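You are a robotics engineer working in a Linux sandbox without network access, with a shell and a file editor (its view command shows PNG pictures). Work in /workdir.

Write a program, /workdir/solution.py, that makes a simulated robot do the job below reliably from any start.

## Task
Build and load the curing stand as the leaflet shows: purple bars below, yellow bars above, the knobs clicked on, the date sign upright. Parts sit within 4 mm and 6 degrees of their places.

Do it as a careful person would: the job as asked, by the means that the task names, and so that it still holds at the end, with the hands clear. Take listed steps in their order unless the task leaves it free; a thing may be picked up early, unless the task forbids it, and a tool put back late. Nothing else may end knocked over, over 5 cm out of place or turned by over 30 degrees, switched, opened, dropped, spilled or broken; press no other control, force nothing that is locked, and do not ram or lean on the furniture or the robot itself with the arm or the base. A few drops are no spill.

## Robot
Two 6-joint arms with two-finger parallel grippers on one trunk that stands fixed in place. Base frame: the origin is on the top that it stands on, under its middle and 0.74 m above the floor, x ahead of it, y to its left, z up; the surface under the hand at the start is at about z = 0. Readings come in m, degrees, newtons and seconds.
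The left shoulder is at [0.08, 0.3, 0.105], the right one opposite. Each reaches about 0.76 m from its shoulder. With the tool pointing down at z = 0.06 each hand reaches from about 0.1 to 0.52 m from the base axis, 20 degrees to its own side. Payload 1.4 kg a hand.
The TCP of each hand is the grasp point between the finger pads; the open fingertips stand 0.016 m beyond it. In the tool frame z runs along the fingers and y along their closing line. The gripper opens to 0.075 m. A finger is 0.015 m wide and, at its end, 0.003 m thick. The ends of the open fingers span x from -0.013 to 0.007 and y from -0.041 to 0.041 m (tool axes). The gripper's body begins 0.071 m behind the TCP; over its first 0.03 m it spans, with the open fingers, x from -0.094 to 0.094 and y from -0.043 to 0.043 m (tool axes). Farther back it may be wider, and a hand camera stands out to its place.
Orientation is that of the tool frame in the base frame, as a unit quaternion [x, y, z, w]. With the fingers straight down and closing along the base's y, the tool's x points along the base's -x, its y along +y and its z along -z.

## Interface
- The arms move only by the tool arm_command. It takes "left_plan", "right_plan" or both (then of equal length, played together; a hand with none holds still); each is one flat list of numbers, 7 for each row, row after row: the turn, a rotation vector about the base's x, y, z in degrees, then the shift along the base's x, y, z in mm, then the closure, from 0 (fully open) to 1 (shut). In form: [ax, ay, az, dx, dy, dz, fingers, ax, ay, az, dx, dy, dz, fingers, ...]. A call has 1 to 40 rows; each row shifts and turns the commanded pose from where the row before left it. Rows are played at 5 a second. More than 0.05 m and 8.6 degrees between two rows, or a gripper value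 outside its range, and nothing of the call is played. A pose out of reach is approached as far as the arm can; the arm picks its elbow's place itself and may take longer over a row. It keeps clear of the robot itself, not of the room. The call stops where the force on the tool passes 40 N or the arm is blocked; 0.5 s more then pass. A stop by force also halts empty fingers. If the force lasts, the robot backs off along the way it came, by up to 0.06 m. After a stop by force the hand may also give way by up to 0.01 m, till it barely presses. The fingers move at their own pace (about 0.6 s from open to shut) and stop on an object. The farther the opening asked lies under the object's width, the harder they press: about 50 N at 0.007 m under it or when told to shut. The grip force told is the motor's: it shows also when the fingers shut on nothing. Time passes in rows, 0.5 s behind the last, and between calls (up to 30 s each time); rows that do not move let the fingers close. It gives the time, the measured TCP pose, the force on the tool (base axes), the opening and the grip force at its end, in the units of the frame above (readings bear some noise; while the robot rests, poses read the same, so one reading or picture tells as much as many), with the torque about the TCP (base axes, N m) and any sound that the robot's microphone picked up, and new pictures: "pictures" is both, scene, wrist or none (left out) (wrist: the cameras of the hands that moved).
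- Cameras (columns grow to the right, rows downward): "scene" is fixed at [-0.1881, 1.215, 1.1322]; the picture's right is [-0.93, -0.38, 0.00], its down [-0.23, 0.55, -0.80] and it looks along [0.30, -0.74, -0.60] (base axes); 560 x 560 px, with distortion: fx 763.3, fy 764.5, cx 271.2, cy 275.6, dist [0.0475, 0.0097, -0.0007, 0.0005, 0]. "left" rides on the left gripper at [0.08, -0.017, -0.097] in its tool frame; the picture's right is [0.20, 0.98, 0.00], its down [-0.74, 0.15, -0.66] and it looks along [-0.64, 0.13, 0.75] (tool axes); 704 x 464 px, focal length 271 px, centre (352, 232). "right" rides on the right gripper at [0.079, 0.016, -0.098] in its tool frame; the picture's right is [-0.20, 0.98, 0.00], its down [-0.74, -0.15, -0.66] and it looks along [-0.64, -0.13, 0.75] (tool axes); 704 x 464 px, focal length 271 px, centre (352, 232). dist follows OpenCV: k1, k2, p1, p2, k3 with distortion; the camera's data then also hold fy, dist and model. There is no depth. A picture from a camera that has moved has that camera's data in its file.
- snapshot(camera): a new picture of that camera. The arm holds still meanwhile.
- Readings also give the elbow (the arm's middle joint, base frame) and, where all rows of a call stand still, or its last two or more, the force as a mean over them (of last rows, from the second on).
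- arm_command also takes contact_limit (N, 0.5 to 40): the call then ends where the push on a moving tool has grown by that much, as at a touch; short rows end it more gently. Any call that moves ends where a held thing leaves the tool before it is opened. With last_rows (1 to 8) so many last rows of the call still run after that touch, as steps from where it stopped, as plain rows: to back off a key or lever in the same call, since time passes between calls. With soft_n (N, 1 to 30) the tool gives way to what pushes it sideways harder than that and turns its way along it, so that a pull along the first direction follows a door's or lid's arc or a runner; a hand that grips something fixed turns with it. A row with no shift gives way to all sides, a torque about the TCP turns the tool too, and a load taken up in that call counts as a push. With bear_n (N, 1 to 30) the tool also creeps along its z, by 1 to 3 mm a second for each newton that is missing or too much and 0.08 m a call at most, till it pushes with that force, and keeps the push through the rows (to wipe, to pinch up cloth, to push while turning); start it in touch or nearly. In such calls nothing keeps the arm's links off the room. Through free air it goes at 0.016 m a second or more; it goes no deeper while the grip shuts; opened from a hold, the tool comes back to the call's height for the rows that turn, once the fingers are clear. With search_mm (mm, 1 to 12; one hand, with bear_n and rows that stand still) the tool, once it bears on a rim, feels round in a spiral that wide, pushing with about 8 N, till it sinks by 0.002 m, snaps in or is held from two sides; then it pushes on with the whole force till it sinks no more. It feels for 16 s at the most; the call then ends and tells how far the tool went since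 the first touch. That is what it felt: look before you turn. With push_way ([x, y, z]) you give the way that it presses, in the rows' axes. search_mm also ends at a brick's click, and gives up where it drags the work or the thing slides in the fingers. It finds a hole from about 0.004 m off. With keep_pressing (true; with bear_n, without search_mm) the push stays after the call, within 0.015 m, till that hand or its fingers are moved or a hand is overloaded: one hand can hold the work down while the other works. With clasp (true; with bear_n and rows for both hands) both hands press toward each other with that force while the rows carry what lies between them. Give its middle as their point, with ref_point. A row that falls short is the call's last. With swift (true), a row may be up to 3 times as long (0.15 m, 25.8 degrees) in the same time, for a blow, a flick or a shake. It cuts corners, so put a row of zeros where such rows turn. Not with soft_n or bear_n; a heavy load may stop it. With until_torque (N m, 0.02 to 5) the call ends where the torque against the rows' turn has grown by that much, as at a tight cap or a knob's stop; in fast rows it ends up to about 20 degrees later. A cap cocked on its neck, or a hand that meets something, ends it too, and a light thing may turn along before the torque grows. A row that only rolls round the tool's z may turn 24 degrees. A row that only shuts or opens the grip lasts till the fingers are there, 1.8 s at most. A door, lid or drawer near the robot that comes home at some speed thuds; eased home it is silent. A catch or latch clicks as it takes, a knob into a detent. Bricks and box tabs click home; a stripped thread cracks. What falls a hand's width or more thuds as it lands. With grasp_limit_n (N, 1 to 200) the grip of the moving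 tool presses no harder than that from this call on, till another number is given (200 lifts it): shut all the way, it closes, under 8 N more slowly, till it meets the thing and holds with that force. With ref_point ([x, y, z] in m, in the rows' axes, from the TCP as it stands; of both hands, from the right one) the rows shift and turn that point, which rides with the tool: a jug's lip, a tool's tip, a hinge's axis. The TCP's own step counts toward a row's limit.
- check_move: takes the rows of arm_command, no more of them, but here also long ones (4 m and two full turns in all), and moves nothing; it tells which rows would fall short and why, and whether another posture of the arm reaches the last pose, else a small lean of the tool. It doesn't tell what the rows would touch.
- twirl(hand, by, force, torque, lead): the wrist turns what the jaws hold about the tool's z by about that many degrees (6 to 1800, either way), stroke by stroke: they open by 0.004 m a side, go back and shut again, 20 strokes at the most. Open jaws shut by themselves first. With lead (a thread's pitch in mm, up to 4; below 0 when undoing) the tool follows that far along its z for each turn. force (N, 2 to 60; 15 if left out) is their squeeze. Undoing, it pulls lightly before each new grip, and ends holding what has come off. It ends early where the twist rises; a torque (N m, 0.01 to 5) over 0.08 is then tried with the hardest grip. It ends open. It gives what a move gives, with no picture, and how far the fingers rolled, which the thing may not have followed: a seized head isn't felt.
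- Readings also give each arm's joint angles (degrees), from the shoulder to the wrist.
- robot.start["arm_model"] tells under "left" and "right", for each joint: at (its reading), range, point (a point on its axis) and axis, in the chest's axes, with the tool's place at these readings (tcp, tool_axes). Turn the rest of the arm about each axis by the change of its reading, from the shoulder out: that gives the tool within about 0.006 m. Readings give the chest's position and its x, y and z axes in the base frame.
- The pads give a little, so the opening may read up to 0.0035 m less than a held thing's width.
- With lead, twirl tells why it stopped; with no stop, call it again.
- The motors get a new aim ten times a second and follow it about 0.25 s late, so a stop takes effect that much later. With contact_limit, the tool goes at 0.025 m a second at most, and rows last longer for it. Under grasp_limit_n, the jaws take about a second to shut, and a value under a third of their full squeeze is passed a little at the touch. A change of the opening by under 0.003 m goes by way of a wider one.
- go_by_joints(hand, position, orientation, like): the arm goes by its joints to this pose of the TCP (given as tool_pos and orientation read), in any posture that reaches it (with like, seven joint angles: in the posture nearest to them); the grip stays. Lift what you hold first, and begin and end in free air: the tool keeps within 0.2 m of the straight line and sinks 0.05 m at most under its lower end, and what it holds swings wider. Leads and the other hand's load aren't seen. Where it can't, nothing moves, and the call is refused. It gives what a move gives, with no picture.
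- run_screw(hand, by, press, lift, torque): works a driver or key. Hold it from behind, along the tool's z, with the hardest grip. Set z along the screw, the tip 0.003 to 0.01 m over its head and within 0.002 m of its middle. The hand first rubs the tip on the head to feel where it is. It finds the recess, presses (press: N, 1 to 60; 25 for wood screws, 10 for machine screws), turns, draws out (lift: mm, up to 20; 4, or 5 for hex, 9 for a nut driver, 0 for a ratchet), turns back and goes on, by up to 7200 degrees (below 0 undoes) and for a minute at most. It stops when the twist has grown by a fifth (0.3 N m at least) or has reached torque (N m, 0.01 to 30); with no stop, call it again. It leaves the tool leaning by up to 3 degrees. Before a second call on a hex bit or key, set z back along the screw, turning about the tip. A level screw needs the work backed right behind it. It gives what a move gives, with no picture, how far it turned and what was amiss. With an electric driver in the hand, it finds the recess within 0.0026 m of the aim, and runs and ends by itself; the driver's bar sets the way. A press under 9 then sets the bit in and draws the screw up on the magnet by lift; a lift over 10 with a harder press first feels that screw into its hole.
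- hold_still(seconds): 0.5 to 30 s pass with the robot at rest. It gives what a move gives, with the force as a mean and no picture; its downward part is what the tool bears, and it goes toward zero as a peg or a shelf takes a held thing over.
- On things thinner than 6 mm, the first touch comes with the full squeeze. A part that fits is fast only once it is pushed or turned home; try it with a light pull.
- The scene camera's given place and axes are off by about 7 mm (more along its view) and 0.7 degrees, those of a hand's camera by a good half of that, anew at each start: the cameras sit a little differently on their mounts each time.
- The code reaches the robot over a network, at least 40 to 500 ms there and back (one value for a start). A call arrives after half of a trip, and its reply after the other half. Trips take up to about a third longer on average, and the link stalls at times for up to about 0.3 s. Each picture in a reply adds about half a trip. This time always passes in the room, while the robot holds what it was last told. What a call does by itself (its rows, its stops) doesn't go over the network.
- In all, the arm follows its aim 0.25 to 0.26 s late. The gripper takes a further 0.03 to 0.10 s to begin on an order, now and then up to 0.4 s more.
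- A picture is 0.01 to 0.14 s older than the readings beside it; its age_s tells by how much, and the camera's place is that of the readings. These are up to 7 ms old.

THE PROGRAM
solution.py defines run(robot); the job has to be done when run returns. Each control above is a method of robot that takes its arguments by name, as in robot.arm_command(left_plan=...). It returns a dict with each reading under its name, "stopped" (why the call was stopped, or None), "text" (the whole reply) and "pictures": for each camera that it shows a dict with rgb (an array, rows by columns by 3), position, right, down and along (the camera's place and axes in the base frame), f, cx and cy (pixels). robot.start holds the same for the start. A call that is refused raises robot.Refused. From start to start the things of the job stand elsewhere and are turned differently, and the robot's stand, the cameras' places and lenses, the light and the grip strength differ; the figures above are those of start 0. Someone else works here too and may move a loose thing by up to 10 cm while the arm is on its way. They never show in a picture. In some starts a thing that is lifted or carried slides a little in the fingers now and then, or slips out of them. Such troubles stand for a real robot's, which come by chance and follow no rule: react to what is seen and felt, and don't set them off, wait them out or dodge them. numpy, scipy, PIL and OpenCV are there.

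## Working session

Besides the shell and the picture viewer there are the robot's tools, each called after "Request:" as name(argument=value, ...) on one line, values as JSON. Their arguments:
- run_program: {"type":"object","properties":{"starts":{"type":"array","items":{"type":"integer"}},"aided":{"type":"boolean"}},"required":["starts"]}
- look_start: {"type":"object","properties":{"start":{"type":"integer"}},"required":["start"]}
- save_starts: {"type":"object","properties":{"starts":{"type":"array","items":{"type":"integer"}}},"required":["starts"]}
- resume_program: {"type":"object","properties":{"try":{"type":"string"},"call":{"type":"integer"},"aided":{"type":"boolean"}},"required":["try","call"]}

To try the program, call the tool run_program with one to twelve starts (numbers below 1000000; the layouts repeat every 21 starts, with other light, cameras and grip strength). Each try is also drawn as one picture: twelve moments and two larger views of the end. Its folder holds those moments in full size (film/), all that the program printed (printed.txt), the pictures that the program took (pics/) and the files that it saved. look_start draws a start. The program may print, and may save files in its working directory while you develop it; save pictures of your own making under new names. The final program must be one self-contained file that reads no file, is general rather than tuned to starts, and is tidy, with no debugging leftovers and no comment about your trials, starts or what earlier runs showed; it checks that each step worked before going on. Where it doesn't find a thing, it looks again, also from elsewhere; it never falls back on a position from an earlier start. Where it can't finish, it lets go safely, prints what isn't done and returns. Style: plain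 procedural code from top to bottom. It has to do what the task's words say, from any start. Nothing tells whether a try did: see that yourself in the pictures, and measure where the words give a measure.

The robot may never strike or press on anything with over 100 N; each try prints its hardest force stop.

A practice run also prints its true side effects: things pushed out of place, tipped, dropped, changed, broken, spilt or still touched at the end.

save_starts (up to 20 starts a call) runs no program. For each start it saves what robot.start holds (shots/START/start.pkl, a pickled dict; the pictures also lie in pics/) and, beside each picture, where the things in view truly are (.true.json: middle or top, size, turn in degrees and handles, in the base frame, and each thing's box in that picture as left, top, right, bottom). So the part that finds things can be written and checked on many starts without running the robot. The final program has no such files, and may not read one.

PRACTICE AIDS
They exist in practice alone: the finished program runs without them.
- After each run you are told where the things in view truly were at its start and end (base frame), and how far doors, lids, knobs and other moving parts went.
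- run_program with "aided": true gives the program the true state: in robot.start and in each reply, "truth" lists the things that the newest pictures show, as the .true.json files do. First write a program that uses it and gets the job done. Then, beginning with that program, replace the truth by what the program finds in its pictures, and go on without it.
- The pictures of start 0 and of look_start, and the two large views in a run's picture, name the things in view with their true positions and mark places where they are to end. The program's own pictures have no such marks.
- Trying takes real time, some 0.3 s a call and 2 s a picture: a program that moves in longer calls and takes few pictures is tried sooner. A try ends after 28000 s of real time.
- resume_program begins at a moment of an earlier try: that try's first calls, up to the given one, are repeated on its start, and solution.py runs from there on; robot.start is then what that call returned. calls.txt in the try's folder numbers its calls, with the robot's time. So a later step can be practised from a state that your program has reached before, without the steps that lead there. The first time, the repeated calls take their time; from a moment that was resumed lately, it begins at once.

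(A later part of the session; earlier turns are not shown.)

```bash
cd /workdir; ls; ls src dev; wc -l src/*; cat dev/build.py; cat dev/hook.py
```

```text
dev
pics
runs
shots
solution.py
src
start0
tmp
dev:
armfit.py
build.py
c.py
col.py
data.py
e.py
e1.py
ed.py
fing.py
fric.py
geo.py
hook.py
joint.py
k.py
kh.py
kh2.py
kin.py
kn.py
kn2.py
kt.py
kv.py
la.py
ld.py
lg.py
m_self.py
m_self2.py
m_sign.py
mont.py
pf.py
pj.py
plan_survey.py
ref.py
resume.txt
rough.py
sc.py
sc2.py
sc3.py
sc4.py
sc5.py
sc6.py
sc7.py
scenes.py
sfm.py
sl.py
summ.py
sv.py
t1.py
t_a.py
t_b.py
t_b2.py
t_b3.py
t_b4.py
t_c.py
t_cal.py
t_cal2.py
t_cal3.py
t_cal4.py
t_d.py
t_e.py
t_f.py
t_g.py
t_h.py
t_i.py
t_j.py
t_k.py
t_l.py
t_m.py
t_mount.py
t_n.py
t_o.py
t_ov.py
t_pairs.py
t_s.py
t_small.py
top.py
u1.py
u2.py
u3.py
u4.py
u5.py
u6.py
u7.py
u8.py
v1.py
v10.py
v2.py
v3.py
v4.py
v5.py
v6.py
v7.py
v8.py
v9.py
w1.py
x1.py
x2.py
x3.py
x4.py
x5.py

src:
s1_arm.py
s2_shapes.py
s3_see.py
s4_cal.py
s5_find.py
s6_plan.py
s7_move.py
s8_survey.py
s9_work.py
  161 src/s1_arm.py
  112 src/s2_shapes.py
  230 src/s3_see.py
  121 src/s4_cal.py
  149 src/s5_find.py
  324 src/s6_plan.py
  157 src/s7_move.py
  172 src/s8_survey.py
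  314 src/s9_work.py
 1740 total
import sys,glob,re
extra=[a for a in sys.argv[1:] if a.endswith('.py')]
text=''
for f in sorted(glob.glob('/workdir/src/s*.py'))+extra:
    s=re.sub(r'^from s\d\w*_\w+ import \*\n','',open(f).read(),flags=re.M)
    if 'final' in sys.argv: s=re.sub(r'^ *(dbg|checkpoint)\(.*\n','',s,flags=re.M)
    text+=s
if 'final' not in sys.argv: text+=open('/workdir/dev/hook.py').read()
open('/workdir/solution.py','w').write(text); compile(text,'s','exec'); print(text.count('\n'),'lines')


# ======== development only
import pickle as _pk, time as _tm, os as _os, traceback as _tb
np.set_printoptions(precision=2, suppress=True, linewidth=200)
class _Logged:
    def __init__(s, robot, n=0):
        s._r, s.n, s.start, s.Refused = robot, n, robot.start, robot.Refused
        s.f = open('log.pk', 'wb'); s._put('start', {}, robot.start)
    def _put(s, name, kw, r):
        q = dict(r)
        if q.get('pictures'):
            q['pictures'] = {k: dict(p, rgb=cv2.imencode('.png', np.asarray(p['rgb']))[1]) for k, p in q['pictures'].items()}
        state = (dict((h, dict(a)) for h, a in ARMS.items()), [dict(t) for t in THINGS]) if q.get('pictures') else None
        _pk.dump((s.n, name, kw, q, state), s.f); s.f.flush()
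    def __getattr__(s, name):
        def call(**kw):
            try: r = getattr(s._r, name)(**kw)
            except s.Refused as e: print('REFUSED', name, e); raise
            s.n += 1; s._put(name, kw, r); CALL[0] = s.n
            if r.get('truth'): TRUTH[:] = r['truth']
            if r.get('heard') and r['heard'] != 'snap': print('  [%d] heard: %s' % (s.n, r['heard']))
            if r.get('stopped'): print('  [%d] stopped: %s' % (s.n, r['stopped']))
            return r
        return call
CALL = [0]; TRUTH = []
def truth(thing):
    if not TRUTH: return ''
    c = apply(thing['T'], np.vstack(SHAPES[thing['kind']]['solids'])); c = (c.min(0) + c.max(0)) / 2
    t = min(TRUTH, key=lambda t: np.linalg.norm(t['centre'] - c))
    return 'TRUE %s %s yaw %s tilt %s' % (t['name'].split()[-1], np.array(t['centre']) * 1e3, t['yaw'], t['tilt'])
def dbg(*a): print('[%d]' % CALL[0], *a)
def checkpoint(): _pk.dump((ARMS, THINGS, CLUTTER.astype(np.float32), CALIBRATION, LITTER.astype(np.float32), STRUCK, LAST_SEEN), open('cp%03d.pk' % CALL[0], 'wb'))
def restore(robot):
    run_, n = open('/workdir/dev/resume.txt').read().split()
    a, t, c, cal, lit, st, ls = _pk.load(open('/workdir/runs/%s/cp%03d.pk' % (run_, int(n)), 'rb'))
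    for h in a: a[h].setdefault('aim', joints_of(h, a[h]['command'], True)); a[h].setdefault('load', None)
    ARMS.update(a); THINGS[:] = t; CLUTTER[:] = c; CALIBRATION[:] = cal; LITTER[:] = lit; STRUCK.update(st); LAST_SEEN.update(ls); robot.n = CALL[0] = int(n)
_run = run
def run(robot):
    t0 = _tm.time(); robot = _Logged(robot)
    try:
        if robot.start['t'] > 1: restore(robot); go_on(robot)
        else: _run(robot)
    except Exception: print(_tb.format_exc())
    print(' ' * 2400 + 'real %.0f s, cpu %.0f s' % (_tm.time() - t0, _tm.process_time()))
```

```bash
cd /workdir/src; cat s1_arm.py s2_shapes.py
```

```text
"""Builds and loads the soap curing stand with two arms and their hand cameras.

The program calibrates both arms on a survey of the table, finds the parts by colour and by
their edges, and then follows the leaflet: purple bars, posts, deck, knobs, yellow bars, sign.
Lengths are in m (the drawings of the parts in mm), angles in degrees, poses are 4 x 4 matrices.
"""
import cv2
import numpy as np
from scipy import ndimage
from scipy.spatial import ConvexHull
from scipy.spatial.transform import Rotation

# ---------------------------------------------------------------- poses

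X, Y, Z = 0, 1, 2
RANDOM = np.random.default_rng(0)


def turn(axis, degrees):
    angle = np.radians(degrees)
    T = np.zeros(np.shape(angle) + (4, 4)) + np.eye(4)
    i, j = (axis + 1) % 3, (axis + 2) % 3
    T[..., i, i] = T[..., j, j] = np.cos(angle)
    T[..., j, i], T[..., i, j] = np.sin(angle), -np.sin(angle)
    return T


def shift(x, y, z):
    T = np.zeros(np.broadcast(x, y, z).shape + (4, 4)) + np.eye(4)
    T[..., 0, 3], T[..., 1, 3], T[..., 2, 3] = x, y, z
    return T


def up(T, height):
    return shift(0, 0, height) @ T


def inv(T):
    return np.linalg.inv(T)


def apply(T, points):
    return points @ np.swapaxes(T[..., :3, :3], -1, -2) + T[..., None, :3, 3]


def unit(v):
    return v / np.maximum(np.linalg.norm(v, axis=-1, keepdims=True), 1e-12)


def moved(T, step):
    """T turned about its own origin by step[:3] (radians, base axes) and shifted by step[3:]."""
    out = shift(*(T[:3, 3] + step[3:]))
    out[:3, :3] = Rotation.from_rotvec(step[:3]).as_matrix() @ T[:3, :3]
    return out


def step_between(A, B):
    return np.r_[Rotation.from_matrix(B[:3, :3] @ A[:3, :3].T).as_rotvec(), B[:3, 3] - A[:3, 3]]


def carried_to(lever):
    """What a body's step does at a point that lies so far from its origin."""
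    J = np.eye(6)
    J[3:, :3] = np.cross(np.eye(3), lever).T
    return J


def spread(tilt, yaw, across, height):
    """Standard deviations of a step, from degrees and mm."""
    return np.r_[np.radians([tilt, tilt, yaw]), np.array([across, across, height]) / 1000]


# ---------------------------------------------------------------- the arms

SIDE = {"left": 1.0, "right": -1.0}
SENSE = {"left": np.array([-1.0, 1, 1, 1, 1, 1]), "right": np.array([1.0, 1, 1, 1, -1, -1])}
ZERO = np.array([0.0, 0, 90, 90, 90, 0])
LOW = np.array([-148.0, -88, 28, -88, 2, -118])
HIGH = np.array([173.0, 118, 175, 88, 178, 118])
DOWN = turn(Y, 180)
FLANGE = shift(-0.044, 0, -0.1663) @ DOWN
GIVE = np.array([0, 0.045, 0.12, 0.35, 1.0, 0])  # degrees that a joint bends for each N m
FOOT = {hand: shift(0.06, 0.3 * side, 0) for hand, side in SIDE.items()}
# The true foot and the joint offsets come from the calibration; mount, command and reading are added later.
ARMS = {hand: dict(foot=FOOT[hand] @ turn(Y, -1), offsets=np.zeros(6)) for hand in SIDE}


def arm_frames(hand, q, told=False):
    """Shoulder, elbow, forearm's end, wrist and tool for joint angles q: the true ones, or as the robot tells them."""
    a = (np.asarray(q, float) - ZERO) * SENSE[hand]
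    shoulder = (FOOT[hand] if told else ARMS[hand]["foot"]) @ turn(Z, a[..., 0]) @ shift(0.02, 0, 0.105)
    elbow = shoulder @ turn(Y, a[..., 1]) @ shift(0, 0, 0.264)
    forearm = elbow @ turn(Y, a[..., 2]) @ shift(0.245, 0, 0.06)
    wrist = forearm @ turn(Y, a[..., 3]) @ shift(0, 0, -0.074)
    return shoulder, elbow, forearm, wrist, wrist @ turn(X, a[..., 4]) @ turn(Z, a[..., 5]) @ FLANGE


def tool_of(hand, q, told=False):
    return arm_frames(hand, q, told)[-1]


def joints_of(hand, T, told=False):
    """Joint angles for tool poses T; NaN where they are out of reach."""
    wrist = inv(FOOT[hand] if told else ARMS[hand]["foot"]) @ T @ inv(FLANGE)
    w = wrist[..., :3, 3] - [0, 0, 0.105]
    swing = np.arctan2(w[..., 1], w[..., 0])
    M = turn(Z, -np.degrees(swing)) @ wrist
    pitch = np.arctan2(M[..., 0, 2], M[..., 2, 2])
    u = np.hypot(w[..., 0], w[..., 1]) - 0.02 + 0.074 * np.sin(pitch)
    v = w[..., 2] + 0.074 * np.cos(pitch)
    upper, lower = 0.264, np.hypot(0.245, 0.06)
    cosine = (u * u + v * v - upper**2 - lower**2) / (2 * upper * lower)
    bend = np.arccos(np.where(np.abs(cosine) <= 1, cosine, np.nan))
    lift = np.arctan2(u, v) - np.arctan2(lower * np.sin(bend), upper + lower * np.cos(bend))
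    fold = bend - np.arctan2(0.245, 0.06)
    sway, roll = -np.arcsin(np.clip(M[..., 1, 2], -1, 1)), np.arctan2(M[..., 1, 0], M[..., 1, 1])
    return np.degrees(np.stack([swing, lift, fold, pitch - lift - fold, sway, roll], -1)) * SENSE[hand] + ZERO


def sag(hand, q):
    """How far the joints bend under the arm's own weight; the readings do not show it."""
    frames = arm_frames(hand, q)
    points = [F[..., :3, 3] for F in frames[:4]] + [(frames[4] @ [-0.03, 0, -0.11, 1])[..., :3]]
    masses = [0.7, 1.2, 0.95, 0.4, 0.9]
    torque = np.zeros(np.shape(q))
    for k in range(4):
        axis = frames[k][..., :3, X if k == 3 else Y]
        lever = sum(m * (p - points[k]) for m, p in zip(masses[k + 1:], points[k + 1:]))
        torque[..., k + 1] = -9.81 * np.cross(axis, lever)[..., Z]
    return GIVE * torque * SENSE[hand]


def true_joints(hand, read):
    return read + ARMS[hand]["offsets"] + sag(hand, read)


def read_joints(hand, true):
    rough = true - ARMS[hand]["offsets"]
    return rough - sag(hand, rough)


def room(hand, q):
    """Degrees left to the nearest joint limit, for true joint angles q."""
    read = read_joints(hand, q)
    return np.nan_to_num(np.minimum(read - LOW, HIGH - read).min(-1), nan=-99.0)


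def told_tool(reply, hand):
    T = shift(*reply[hand + "_tool_pos"])
    T[:3, :3] = Rotation.from_quat(reply[hand + "_orientation"]).as_matrix()
    return T


def told_camera(picture):
    C = shift(*picture["position"])
    C[:3, :3] = Rotation.from_matrix(np.c_[picture["right"], picture["down"], picture["along"]]).as_matrix()
    return C


def told_joints(reply, hand):
    return joints_of(hand, told_tool(reply, hand), told=True)
from s1_arm import *


# ---------------------------------------------------------------- shapes

def box(x0, x1, y0, y1, z0, z1):
    return np.array([[x, y, z] for x in (x0, x1) for y in (y0, y1) for z in (z0, z1)], float)


def lathe(*profile, sides=20):
    """Corners of a round solid about z, from pairs of radius and height."""
    angles = np.arange(sides) * 2 * np.pi / sides
    return np.array([[r * np.cos(a), r * np.sin(a), z] for r, z in profile for a in angles])


def make_shape(solids, holes=(), gap=2.5):
    """Faces, bounding boxes and points along the edges of convex solids with round holes."""
    planes, edges = [], []
    for k, corners in enumerate(solids):
        hull = ConvexHull(corners)
        planes.append(np.unique(hull.equations.round(6), axis=0) * [1, 1, 1, 0.001])
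        for f, triangle in enumerate(hull.simplices):
            for m, g in enumerate(hull.neighbors[f]):
                normals = hull.equations[[f, g], :3]
                if f < g and normals[0] @ normals[1] < 0.9995:
                    a, b = corners[np.delete(triangle, m)]
                    count = max(1, int(np.linalg.norm(b - a) / gap))
                    for t in (np.arange(count) + 0.5) / count:
                        edges.append(np.r_[(a + t * (b - a)) / 1000, unit(b - a), normals.ravel(), k])
    edges = np.array(edges)
    for k, faces in enumerate(planes):
        heights = edges[:, :3] @ faces[:, :3].T + faces[:, 3]
        parallel = np.maximum(edges[:, 6:9] @ faces[:, :3].T, edges[:, 9:12] @ faces[:, :3].T) > 0.999
        flush = (heights.max(1) < 1e-5) & (parallel & (heights > -1e-5)).any(1)
        edges = edges[(edges[:, 12] == k) | ~(flush | (heights.max(1) < -1e-5))]
    for x, y, z, r in holes:
        rim = [np.r_[([x, y, z] + r * p) / 1000, -p[1], p[0], 0, 0, 0, 1, 0, 0, 1, -1] for p in lathe((1, 0))]
        edges = np.vstack([edges, rim])
    low, high = np.array([[c.min(0), c.max(0)] for c in solids]).transpose(1, 0, 2) / 1000
    return dict(solids=[c / 1000 for c in solids], planes=planes, middles=(low + high) / 2, halves=(high - low) / 2,
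                points=edges[:, :3], tangents=edges[:, 3:6], normals=edges[:, 6:12].reshape(-1, 2, 3),
                sharp=((edges[:, 6:9] * edges[:, 9:12]).sum(1) < 0.8) | (edges[:, 12] < 0))


def finger_solids(side, apart=0.0):
    cuts = [box(back, 7, side * (apart + inner), side * (apart + outer), z, z)[::2] for z, back, inner, outer in
            ((13.2, -2.6, -1.0, 1.8), (6, -11.4, -0.8, 3.1), (-13, -28, 0, 6.5), (-50, -58, 1.6, 22), (-62, -62, 2, 23.5))]
    return [np.vstack(pair) for pair in zip(cuts, cuts[1:])]


def jaw_outline(apart):
    """Both fingers, with only the edges that stand out against the room."""
    shape = make_shape(finger_solids(1, apart) + finger_solids(-1, apart), gap=1.5)
    points = shape["points"] * 1000
    use = (points[:, Z] > -45) & ((apart > 0) | ((points[:, X] > 6) & (np.abs(points[:, Y]) > 1.7)))
    return dict(shape, sharp=np.zeros(use.sum(), bool), **{key: shape[key][use] for key in ("points", "tangents", "normals")})


def frame_solids(feet, floor):
    """A slatted frame, long along x, with four pockets whose floor lies at that height."""
    solids, top = [], floor + 6
    for s in (1, -1):
        solids += [box(s * 108, s * 136, -55, 55, feet, floor), box(-108, 108, s * 28, s * 52, feet, floor),
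                   box(-108, 108, s * 46.6, s * 52, floor, top)]
        for a, b in ((-100, -86.2), (-57.8, -38.2), (-9.8, 9.8), (38.2, 57.8), (86.2, 100)):
            solids.append(np.vstack([box(a, b, s * 28, s * 46.6, floor, top - 3), box(a + 3, b - 3, s * 28, s * 46.6, top, top)]))
    return solids


def slot_solids(y):
    """The walls of a slot for the sign, with its middle at y."""
    return [solid for s in (1, -1) for solid in
            (box(-34, 34, y + s * 2.75, y + s * 7.75, 8, 20), box(s * 31, s * 34, y - 2.75, y + 2.75, 8, 20))]


CORNERS = [(122, 41), (-122, 41), (122, -41), (-122, -41)]
BAR = make_shape([box(-44.1, 44.1, -12.2, 12.2, -29.6, 29.6)])
POST = [lathe((10, 15.6), (10, 102)), lathe((4.9, 102), (4.9, 123), (3, 126)), lathe((3.9, 0), (5.9, 3), (5.9, 15.6))]
RACK = [box(-97, 97, -20, 20, 6, 22), box(-97, 97, -30, 30, 0, 6)]
RACK_HOLES = (-75, -25, 25, 75)
SHAPES = {
    "finger": make_shape(finger_solids(1) + [box(-90, 7, -33, 24, -71, -62)]),
    "thumb": make_shape(finger_solids(-1) + [box(-90, 7, -24, 33, -71, -62)]),
    "jaws": jaw_outline(37.5),
    "shut jaws": jaw_outline(0),
    "palm": make_shape([box(-94, 7, -43, 43, -101, -70)]),
    "base": make_shape(frame_solids(4.3, 20) + slot_solids(-74) + [box(-40, 40, -84, -52, 0.5, 8)],
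                       [(x, y, 20, 6.2) for x, y in CORNERS]),
    "deck": make_shape(frame_solids(0.5, 12), [(x, y, 12, 5.7) for x, y in CORNERS]),
    "purple": BAR,
    "yellow": BAR,
    "post": make_shape(POST),
    "knob": make_shape([lathe((11.5, 0), (11.5, 14), (10.8, 17), (8.8, 19.6), (5.8, 21.5), (3, 22.4), (0.4, 22.7))]),
    "sign": make_shape([box(-30, 30, -2, 2, 0, 45)]),
    "holder": make_shape(slot_solids(0) + [box(-36, 36, -20, 20, 0, 8)]),
    "rack": make_shape(RACK),
    "full rack": make_shape(RACK + [solid + [x, 0, 6] for x in RACK_HOLES for solid in POST[:2]]),
    "leaflet": make_shape([box(0, 8, -210, 210, 0, 300)], gap=6),
    "trunk": make_shape([lathe((47, 0), (47, 42)), lathe((33, 42), (33, 100)), box(-150, 15, -22, 22, 100, 500)], gap=20),
    "pedestal": make_shape([lathe((42, 0), (42, 150))], gap=20),
    "body": make_shape([box(22, 98, y - 110, y + 110, 0, 60) for y in (300, -300)]
                       + [box(-47, 47, -47, 47, 0, 53), box(-33, 33, -33, 33, 53, 100), box(-150, 15, -22, 22, 100, 500)], gap=50),
    "parked arm": make_shape([box(-150, 60, -50, 50, 130, 400), box(-120, 330, -60, 60, 220, 520)], gap=20),
}
MATERIAL = {"purple": "purple", "yellow": "yellow", "knob": "red", "sign": "dark", "leaflet": "paper", "litter": "not table"}


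def gaps(points, thing):
    """How far the points are from the boxes round the thing's solids; below 0 inside."""
    shape = SHAPES[thing["kind"]]
    out = np.abs(apply(inv(thing["T"]), points)[..., None, :] - shape["middles"]) - shape["halves"]
    return (np.linalg.norm(np.maximum(out, 0), axis=-1) + np.minimum(out.max(-1), 0)).min(-1)
```

```bash
cd /workdir/src; cat s3_see.py s4_cal.py
```

```text
from s2_shapes import *


# ---------------------------------------------------------------- pictures and edge fits

def ramp(x, start, end):
    return np.clip((x - start) / (end - start), 0, 1)


def project(view, points):
    c = (points - view["C"][:3, 3]) @ view["C"][:3, :3]
    return c[..., :2] / np.maximum(c[..., 2:], 1e-3) * view["f"] + view["centre"]


def in_frame(view, uv, border=0):
    return ((uv >= border) & (uv <= np.array(view["open"].shape[::-1]) - 1 - border)).all(-1)


def rays(view, uv):
    return unit(np.concatenate([(uv - view["centre"]) / view["f"], np.ones(uv.shape[:-1] + (1,))], -1)) @ view["C"][:3, :3].T


def depth_map(view, things):
    """How far along each pixel's ray the nearest of the things lies."""
    depth = np.full(view["open"].shape, np.inf, np.float32)
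    for thing in things:
        shape, inside = SHAPES[thing["kind"]], dict(view, C=inv(thing["T"]) @ view["C"])
        for corners, faces in zip(shape["solids"], shape["planes"]):
            if apply(inv(inside["C"]), corners)[:, Z].min() > 0.005:
                outline = cv2.convexHull(project(inside, corners).round().astype(np.int32))
                v, u = np.nonzero(cv2.fillConvexPoly(np.zeros(depth.shape, np.uint8), outline, 1))
                rate = rays(inside, np.c_[u, v]) @ faces[:, :3].T
                entry = np.where(rate < 0, faces @ inside["C"][:, 3] / np.maximum(-rate, 0.02), 0)
                depth[v, u] = np.minimum(depth[v, u], entry.max(1))
    return depth


def hand_parts(view):
    half = view["width"] / 2
    return [dict(kind=kind, T=view["tool"] @ shift(0, y, 0)) for kind, y in (("finger", half), ("thumb", -half), ("palm", 0))]


def place_view(view):
    """Works out where the hand and its camera were, by the present calibration."""
    view["tool"] = tool_of(view["hand"], true_joints(view["hand"], view["read"]))
    view["C"] = view["tool"] @ ARMS[view["hand"]]["mount"]


def make_view(reply, hand):
    """A hand's picture with the table's tint taken out, and how like each material its pixels are."""
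    picture = reply["pictures"][hand]
    image = cv2.GaussianBlur(picture["rgb"].astype(np.float32), (0, 0), 0.6)
    view = dict(hand=hand, read=told_joints(reply, hand), width=reply[hand + "_gripper_width"],
                f=picture["f"], centre=np.array([picture["cx"], picture["cy"]]) - 0.5, open=image[..., 0] >= 0)
    place_view(view)
    view["open"] = cv2.erode(depth_map(view, hand_parts(view)), np.ones((15, 15))) > 1
    way = rays(view, np.dstack(np.meshgrid(np.arange(image.shape[1]), np.arange(image.shape[0]))))
    ground = view["C"][:2, 3] + way[..., :2] * view["C"][2, 3] / np.maximum(-way[..., 2:], 1e-3)
    soft = cv2.GaussianBlur(image, (0, 0), 0.7)
    log = np.log(soft + 8)
    warmth, green = log[..., 0] - log[..., 2], log[..., 1] - (log[..., 0] + log[..., 2]) / 2
    grey = view["open"] & (np.abs(warmth - 0.1) < 0.35) & (np.abs(green) < 0.07) & (soft[..., 1] > 35) & (soft.max(2) < 235)
    table = grey & (np.abs(ground - [0.27, 0.05]) < [0.27, 0.65]).all(-1)
    table = table if table.sum() > 500 else grey
    tint, level = np.ones(3, np.float32), 120.0
    if table.any():
        table &= warmth <= np.percentile(warmth[table], 60)
        tint, level = np.median(soft[table] / soft[table][:, 1:2], axis=0), float(np.median(soft[table][:, 1]))
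    R, G, B = cv2.split(soft / tint)
    chroma, hue = (R - B) / (0.5 * level + 0.5 * R), (G - B) / np.maximum(R - B, 4)
    warm = ramp(chroma, 0.14, 0.30) * ramp(hue, 0.30, 0.42)
    purple = ramp((np.minimum(R, 0.55 * B + 0.45 * R) - G) / (R + 25), 0.01, 0.045) * ramp(chroma, 0.55, 0.4)
    red = ramp(chroma, 0.2, 0.45) * ramp(hue, 0.33, 0.22) * ramp((R - G) / (R + 10), 0.25, 0.4)
    view["image"] = image / tint
    dark = ramp(np.abs(chroma), 0.3, 0.14) * ramp(G / level, 0.75, 0.45)
    like = dict(warm=warm, purple=purple, red=red, yellow=warm * (0.5 + 0.5 * ramp(hue, 0.64, 0.74)),
                dark=dark, paper=ramp(G / level, 0.8, 1.9))
    like["not table"] = np.max([ramp(np.abs(chroma), 0.06, 0.16), ramp(G / level, 0.55, 0.35), ramp(G / level, 1.25, 1.55)], 0)
    view["like"] = {material: (255 * values).astype(np.uint8) for material, values in like.items()}
    return view


def hidden(eye, points, thing, grow):
    """Which of the points lie behind the thing, grown by so much, as seen from the eye."""
    shape, back = SHAPES[thing["kind"]], inv(thing["T"])
    eye = back[:3, :3] @ eye + back[:3, 3]
    sight = apply(back, points) - eye
    toward = shape["middles"] - eye
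    near = (toward**2).sum(1) - (unit(sight) @ toward.T) ** 2 < (np.linalg.norm(shape["halves"], axis=1) + 0.003) ** 2
    out = np.zeros(len(points), bool)
    for k in np.nonzero(near.any(0))[0]:
        faces, i = shape["planes"][k], np.nonzero(near[:, k] & ~out)[0]
        rate = sight[i] @ faces[:, :3].T
        t = (grow - faces[:, :3] @ eye - faces[:, 3]) / np.where(np.abs(rate) < 1e-12, 1e-12, rate)
        out[i] = np.where(rate < 0, t, 0).max(1) < np.where(rate >= 0, t, 1).min(1)
    return out


def seen_edges(view, thing, others):
    """The thing's edge points in the picture, their outward normals, and how a step shifts them."""
    shape, T, C = SHAPES[thing["kind"]], thing["T"], view["C"]
    facing = np.einsum("nkj,nj->nk", shape["normals"], (inv(T) @ C[:, 3])[:3] - shape["points"]) > 0
    i = np.nonzero((facing[:, 0] != facing[:, 1]) | (shape["sharp"] & facing[:, 0]))[0]
    points = apply(T, shape["points"][i])
    ok = in_frame(view, project(view, points), 4) & ((points - C[:3, 3]) @ C[:3, 2] > 0.02)
    ok[ok] = ~hidden(C[:3, 3], points[ok], thing, -0.0002)
    for other in others:
        if other is not thing and ok.any():
            ok[ok] = ~hidden(C[:3, 3], points[ok], other, 0.0008)
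    i, points = i[ok], points[ok]
    uv = project(view, points)
    along = unit(project(view, points + 1e-4 * shape["tangents"][i] @ T[:3, :3].T) - uv)
    normal = along[:, ::-1] * [-1, 1]
    outward = project(view, points + 1e-4 * shape["normals"][i].sum(1) @ T[:3, :3].T) - uv
    normal *= np.where((outward * normal).sum(1) < 0, -1, 1)[:, None]
    c = (points - C[:3, 3]) @ C[:3, :3]
    slide = np.c_[normal, -(normal * c[:, :2]).sum(1) / c[:, 2]] * (view["f"] / c[:, 2:]) @ C[:3, :3].T
    return dict(index=i, uv=uv, normal=normal, outline=facing[i, 0] != facing[i, 1],
                J=np.c_[np.cross(points - T[:3, 3], slide), slide])


def across(image, edges, reach):
    """The image's values along each edge point's normal, in steps of half a pixel."""
    steps = np.arange(-reach - 1, reach + 1.1, 0.5)[:, None]
    normal, total = edges["normal"][:, None], 0
    for aside in (-1, 0, 1):
        xy = (edges["uv"][:, None] + steps * normal + aside * normal[..., ::-1] * [-1, 1]).astype(np.float32)
        total = total + cv2.remap(image, xy, None, cv2.INTER_CUBIC, borderMode=cv2.BORDER_REPLICATE) / 3
    return total


def edge_strength(view, edges, reach):
    colours = across(view["image"], edges, reach)
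    return np.linalg.norm(colours[:, 2:] - colours[:, :-2], axis=2)[:, 1:-1]


def edge_offsets(view, edges, sigma):
    """How far along its normal the nearest strong edge lies from each point, and its weight."""
    reach = int(2.5 * sigma + 2)
    G = edge_strength(view, edges, reach)
    steps = np.arange(-reach + 0.5, reach, 0.5)
    peaks = (G[:, 1:-1] >= G[:, :-2]) & (G[:, 1:-1] > G[:, 2:])
    score = peaks * np.sqrt(G[:, 1:-1]) * np.exp(-0.5 * (steps / sigma) ** 2)
    n, j = np.arange(len(G)), score.argmax(1)
    before, top, after = G[n, j], G[n, j + 1], G[n, j + 2]
    offset = steps[j] + peaks[n, j] * 0.25 * (before - after) / np.minimum(before - 2 * top + after, -1e-6)
    return offset, peaks[n, j] * ramp(top, 2, 14) / (1 + (offset / (0.6 * sigma)) ** 2) ** 2


def likeness(view, kind):
    return view["like"][MATERIAL.get(kind, "warm")] / np.float32(255)


def edges_in(views, thing, others):
    """For each view, the seen edges of the thing and of what rides on it (kinds and poses in its frame)."""
    group = [thing] + [dict(kind=kind, T=thing["T"] @ T) for kind, T in thing.get("riders", ())]
    for view in views:
        for member in group:
            if thing["kind"] == "jaws":
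                edges = seen_edges(view, thing if view["width"] > 0.07 else dict(thing, kind="shut jaws"), [])
            else:
                edges = seen_edges(view, member, list(others) + group[1:] + group[:member is not thing] + hand_parts(view))
            if len(edges["uv"]) >= 5:
                yield view, dict(edges, kind=member["kind"], J=edges["J"] @ carried_to(member["T"][:3, 3] - thing["T"][:3, 3]))


def search_pose(views, thing, sigma, others):
    """Tries many poses round the thing's and keeps the one whose edges lie best on the pictures'."""
    tables, J = [], []
    for view, edges in edges_in(views, thing, others):
        strength = edge_strength(view, edges, 30)
        table = strength / (strength + 15) * np.where(edges["outline"], 1.0, 0.5)[:, None]
        if thing["kind"] != "jaws":
            like = across(likeness(view, edges["kind"]), edges, 30)
            table += 0.7 * (like[:, :-4] - like[:, 4:]) * edges["outline"][:, None]
        tables.append(table.astype(np.float32))
        J.append(edges["J"] * sigma)
    if not tables:
        return
    some = slice(None, None, 1 + sum(map(len, J)) // 700)
    table, J = np.vstack(tables)[some], np.vstack(J)[some]
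    best, size = np.zeros((1, 6)), np.sqrt((J**2).sum(1).mean())
    for scale in (1.3, 0.6, 0.3, 0.15, 0.07):
        blurred = cv2.GaussianBlur(table, (0, 1), max(1.0, 0.4 * scale * size))
        tries = np.vstack([best, best[RANDOM.integers(len(best), size=500)] + scale * RANDOM.normal(size=(500, 6))])
        columns = np.clip(np.rint(2 * tries @ J.T + 60), 0, 120).astype(int)
        score = 120 * blurred[np.arange(len(J)), columns].mean(1) - 0.5 * (tries**2).sum(1)
        best = tries[np.argsort(-score)[:5]]
    thing["T"] = moved(thing["T"], best[0] * sigma)


def edge_terms(view, edges, sigma):
    """Normal equations for the step that brings the edges onto the picture's."""
    offset, weight = edge_offsets(view, edges, sigma)
    weight = weight * min(1, 150 / len(weight)) / (0.6 * sigma) ** 2
    return edges["J"].T @ (edges["J"] * weight[:, None]), edges["J"].T @ (weight * offset)


def agreement(views, thing, others):
    """How well the pictures bear out the thing's outline and colour (0 to 1), and how much of it they show."""
    marks = [np.zeros(0)]
    for view, edges in edges_in(views, thing, others):
        mark = ramp(edge_offsets(view, edges, 2.2)[1], 0.05, 0.4)
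        if thing["kind"] != "jaws":
            mark = mark * ramp(across(likeness(view, edges["kind"]), edges, 3)[:, :6].max(1), 0.05, 0.4)
        marks.append(mark[edges["outline"]])
    marks = np.concatenate(marks)
    return marks.sum() / (len(marks) + 2), len(marks)


def fit(views, thing, sigma, others=(), search=True):
    """Moves the thing, by about sigma at most, onto its edges in the views; gives the agreement."""
    first = thing["T"]
    if search:
        search_pose(views, thing, sigma, others)
    for width in (2.0, 1.5, 1.0, 0.8):
        H, g = np.diag(1 / sigma**2), step_between(thing["T"], first) / sigma**2
        for view, edges in edges_in(views, thing, others):
            terms = edge_terms(view, edges, width)
            H, g = H + terms[0], g + terms[1]
        thing["T"] = moved(thing["T"], np.linalg.solve(H, g))
    thing["doubt"] = np.sqrt(np.diag(np.linalg.inv(H)))
    thing["match"], thing["shown"] = agreement(views, thing, others)
    return thing["match"]


def refit(views, thing, sigma, others):
    """A fitted copy of the thing; a far-off pose is taken only where it matches clearly better than a close one."""
    close, far = dict(thing), dict(thing)
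    return far if fit(views, far, 3 * sigma, others) > fit(views, close, sigma, others) + 0.08 else close
from s3_see import *


# ---------------------------------------------------------------- calibration

# For each arm: six joint offsets, a step of its camera and a step of its foot.
CALIBRATION_SIGMA = np.tile(np.r_[0.8, 0.45, 0.6, 2.5, 2.5, 2.5, spread(0.15, 0.15, 0.5, 0.5), spread(0.2, 0.01, 7, 2.5)], 2)
CALIBRATION = np.zeros(36)
PLAY = spread(0.12, 0.12, 0.5, 0.5)


def calibrate_mount(hand, views):
    """Finds the camera's true place on the hand from the outline of the open and shut fingers."""
    views = [dict(view, C=np.eye(4)) for view in views if view["hand"] == hand and not 0.002 < view["width"] < 0.07]
    tries = [dict(kind="jaws", T=inv(ARMS[hand]["mount"])) for _ in range(2)]
    best = max(tries, key=lambda jaws: fit(views, jaws, spread(0.2, 0.2, 3, 4.5)))
    fit(views, best, spread(0.2, 0.2, 2, 2), search=False)
    ARMS[hand]["mount"] = inv(best["T"])
    return best["match"]


def camera_jacobian(view):
    """How the view's camera moves with the calibration values."""
    hand, J = view["hand"], np.zeros((6, 36))
    k = 18 * list(SIDE).index(hand)
    nudged = tool_of(hand, true_joints(hand, view["read"]) + 0.01 * np.eye(6)) @ ARMS[hand]["mount"]
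    J[:, k:k + 6] = np.array([step_between(view["C"], C) for C in nudged]).T / 0.01
    J[:3, k + 6:k + 9] = J[3:, k + 9:k + 12] = view["tool"][:3, :3]
    J[:, k + 12:k + 18] = carried_to(view["C"][:3, 3] - ARMS[hand]["foot"][:3, 3])
    return J


def adjust_arms(step, views):
    CALIBRATION[:] += step
    for hand, values in zip(SIDE, step.reshape(2, 18)):
        arm = ARMS[hand]
        arm.update(offsets=arm["offsets"] + values[:6], mount=moved(arm["mount"], values[6:12]), foot=moved(arm["foot"], values[12:]))
    for view in views:
        place_view(view)


def calibration_prior():
    return np.diag(CALIBRATION_SIGMA**-2), -CALIBRATION / CALIBRATION_SIGMA**2


def find_features(view):
    grey = np.clip(view["image"].mean(2), 0, 255).astype(np.uint8)
    sift = cv2.SIFT_create(2000, contrastThreshold=0.012, enable_precise_upscale=True)
    keys, codes = sift.detectAndCompute(grey, view["open"].astype(np.uint8))
    if len(keys) < 2:
        return np.zeros((2, 2)), np.zeros((2, 128), np.float32)
    return np.array([key.pt for key in keys]), np.sqrt(codes / codes.sum(1, keepdims=True))


def match_features(views, features, band):
    """Pairs of views with the pixels that show the same spots; the sight lines may miss by band radians."""
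    pairs = []
    for i, j in zip(*np.triu_indices(len(views), 1)):
        (a, b), (uv_a, codes_a), (uv_b, codes_b) = (views[i], views[j]), features[i], features[j]
        ray_a, ray_b, line = rays(a, uv_a), rays(b, uv_b), unit(b["C"][:3, 3] - a["C"][:3, 3])
        near = np.abs(unit(np.cross(line, ray_a)) @ ray_b.T) < band
        near &= np.arccos(ray_b @ line) > np.arccos(ray_a @ line)[:, None] - band
        unlike = np.where(near, 1 - codes_a @ codes_b.T, 1.0)
        two, nearest = np.partition(unlike, 1, axis=1)[:, :2], unlike.argmin(1)
        clear = (two[:, 0] < np.minimum(0.6 * two[:, 1], 0.13)) & (unlike.argmin(0)[nearest] == np.arange(len(nearest)))
        if clear.sum() >= 10:
            uv_a, uv_b = uv_a[clear], uv_b[nearest[clear]]
            flat = [(uv - view["centre"]) / view["f"] for uv, view in ((uv_a, a), (uv_b, b))]
            good = cv2.findEssentialMat(*flat, np.eye(3), cv2.USAC_ACCURATE, 0.999, 1 / a["f"])[1]
            if good is not None and good.sum() >= 10:
                pairs.append((a, b, uv_a[good.ravel() > 0], uv_b[good.ravel() > 0]))
    return pairs


def feature_terms(pairs, sigma):
    """Normal equations for the calibration step that makes the sight lines to the same spots meet."""
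    H, g = np.zeros((36, 36)), np.zeros(36)
    for a, b, uv_a, uv_b in pairs:
        ray_a, ray_b, line = rays(a, uv_a), rays(b, uv_b), b["C"][:3, 3] - a["C"][:3, 3]
        side_a, side_b, normal = np.cross(ray_b, line), np.cross(line, ray_a), np.cross(ray_a, ray_b)
        size = np.sqrt((side_a**2).sum(1) + (side_b**2).sum(1)) + 1e-9
        miss = normal @ line / size
        J = np.c_[np.cross(ray_a, side_a), -normal] @ camera_jacobian(a) + np.c_[np.cross(ray_b, side_b), normal] @ camera_jacobian(b)
        J = J / size[:, None]
        weight = min(1, 30 / len(miss)) / (1 + (miss / sigma) ** 2) ** 2 / (0.5 * sigma) ** 2
        H, g = H + J.T @ (J * weight[:, None]), g - J.T @ (weight * miss)
    return H, g


def calibrate_by_features(views):
    features = [find_features(view) for view in views]
    for band, sigmas in ((0.18, (6, 4, 3, 2, 1.5, 1, 1, 0.7, 0.7)), (0.04, (1, 1, 0.7, 0.7, 0.5, 0.5, 0.4, 0.4))):
        pairs = match_features(views, features, band)
        for sigma in np.radians(sigmas):
            (H0, g0), (H, g) = calibration_prior(), feature_terms(pairs, sigma)
            adjust_arms(np.linalg.solve(H0 + H, g0 + g), views)
    return pairs


def calibrate_by_things(views, things, pairs):
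    """Refines the calibration and the places of things on the table together, on their edges."""
    size = 36 + 3 * len(things)
    for width in (3.5, 3.0, 2.5, 2.0, 1.5, 1.2, 1.0):
        H, g = np.diag(np.r_[np.zeros(36), np.tile([0.05, 0.005, 0.005], len(things)) ** -2.0]), np.zeros(size)
        for terms in (calibration_prior(), feature_terms(pairs, np.radians(0.8))):
            H[:36, :36], g[:36] = H[:36, :36] + terms[0], g[:36] + terms[1]
        for view in views:
            camera = np.c_[camera_jacobian(view), np.zeros((6, size - 36)), np.eye(6)]
            A, b = np.diag(np.r_[np.zeros(size), PLAY**-2]), np.zeros(size + 6)
            for k, thing in enumerate(things):
                for _, edges in edges_in([view], thing, things):
                    J = -carried_to(thing["T"][:3, 3] - view["C"][:3, 3]) @ camera
                    J[2:5, 36 + 3 * k:39 + 3 * k] += np.eye(3)
                    terms = edge_terms(view, edges, width)
                    A, b = A + J.T @ terms[0] @ J, b + J.T @ terms[1]
            play = A[:size, size:] @ np.linalg.inv(A[size:, size:])
            H, g = H + A[:size, :size] - play @ A[size:, :size], g + b[:size] - play @ b[size:]
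        step = np.linalg.solve(H, g)
        adjust_arms(step[:36], views)
        for thing, values in zip(things, step[36:].reshape(-1, 3)):
            thing["T"] = moved(thing["T"], np.r_[0, 0, values, 0])
```

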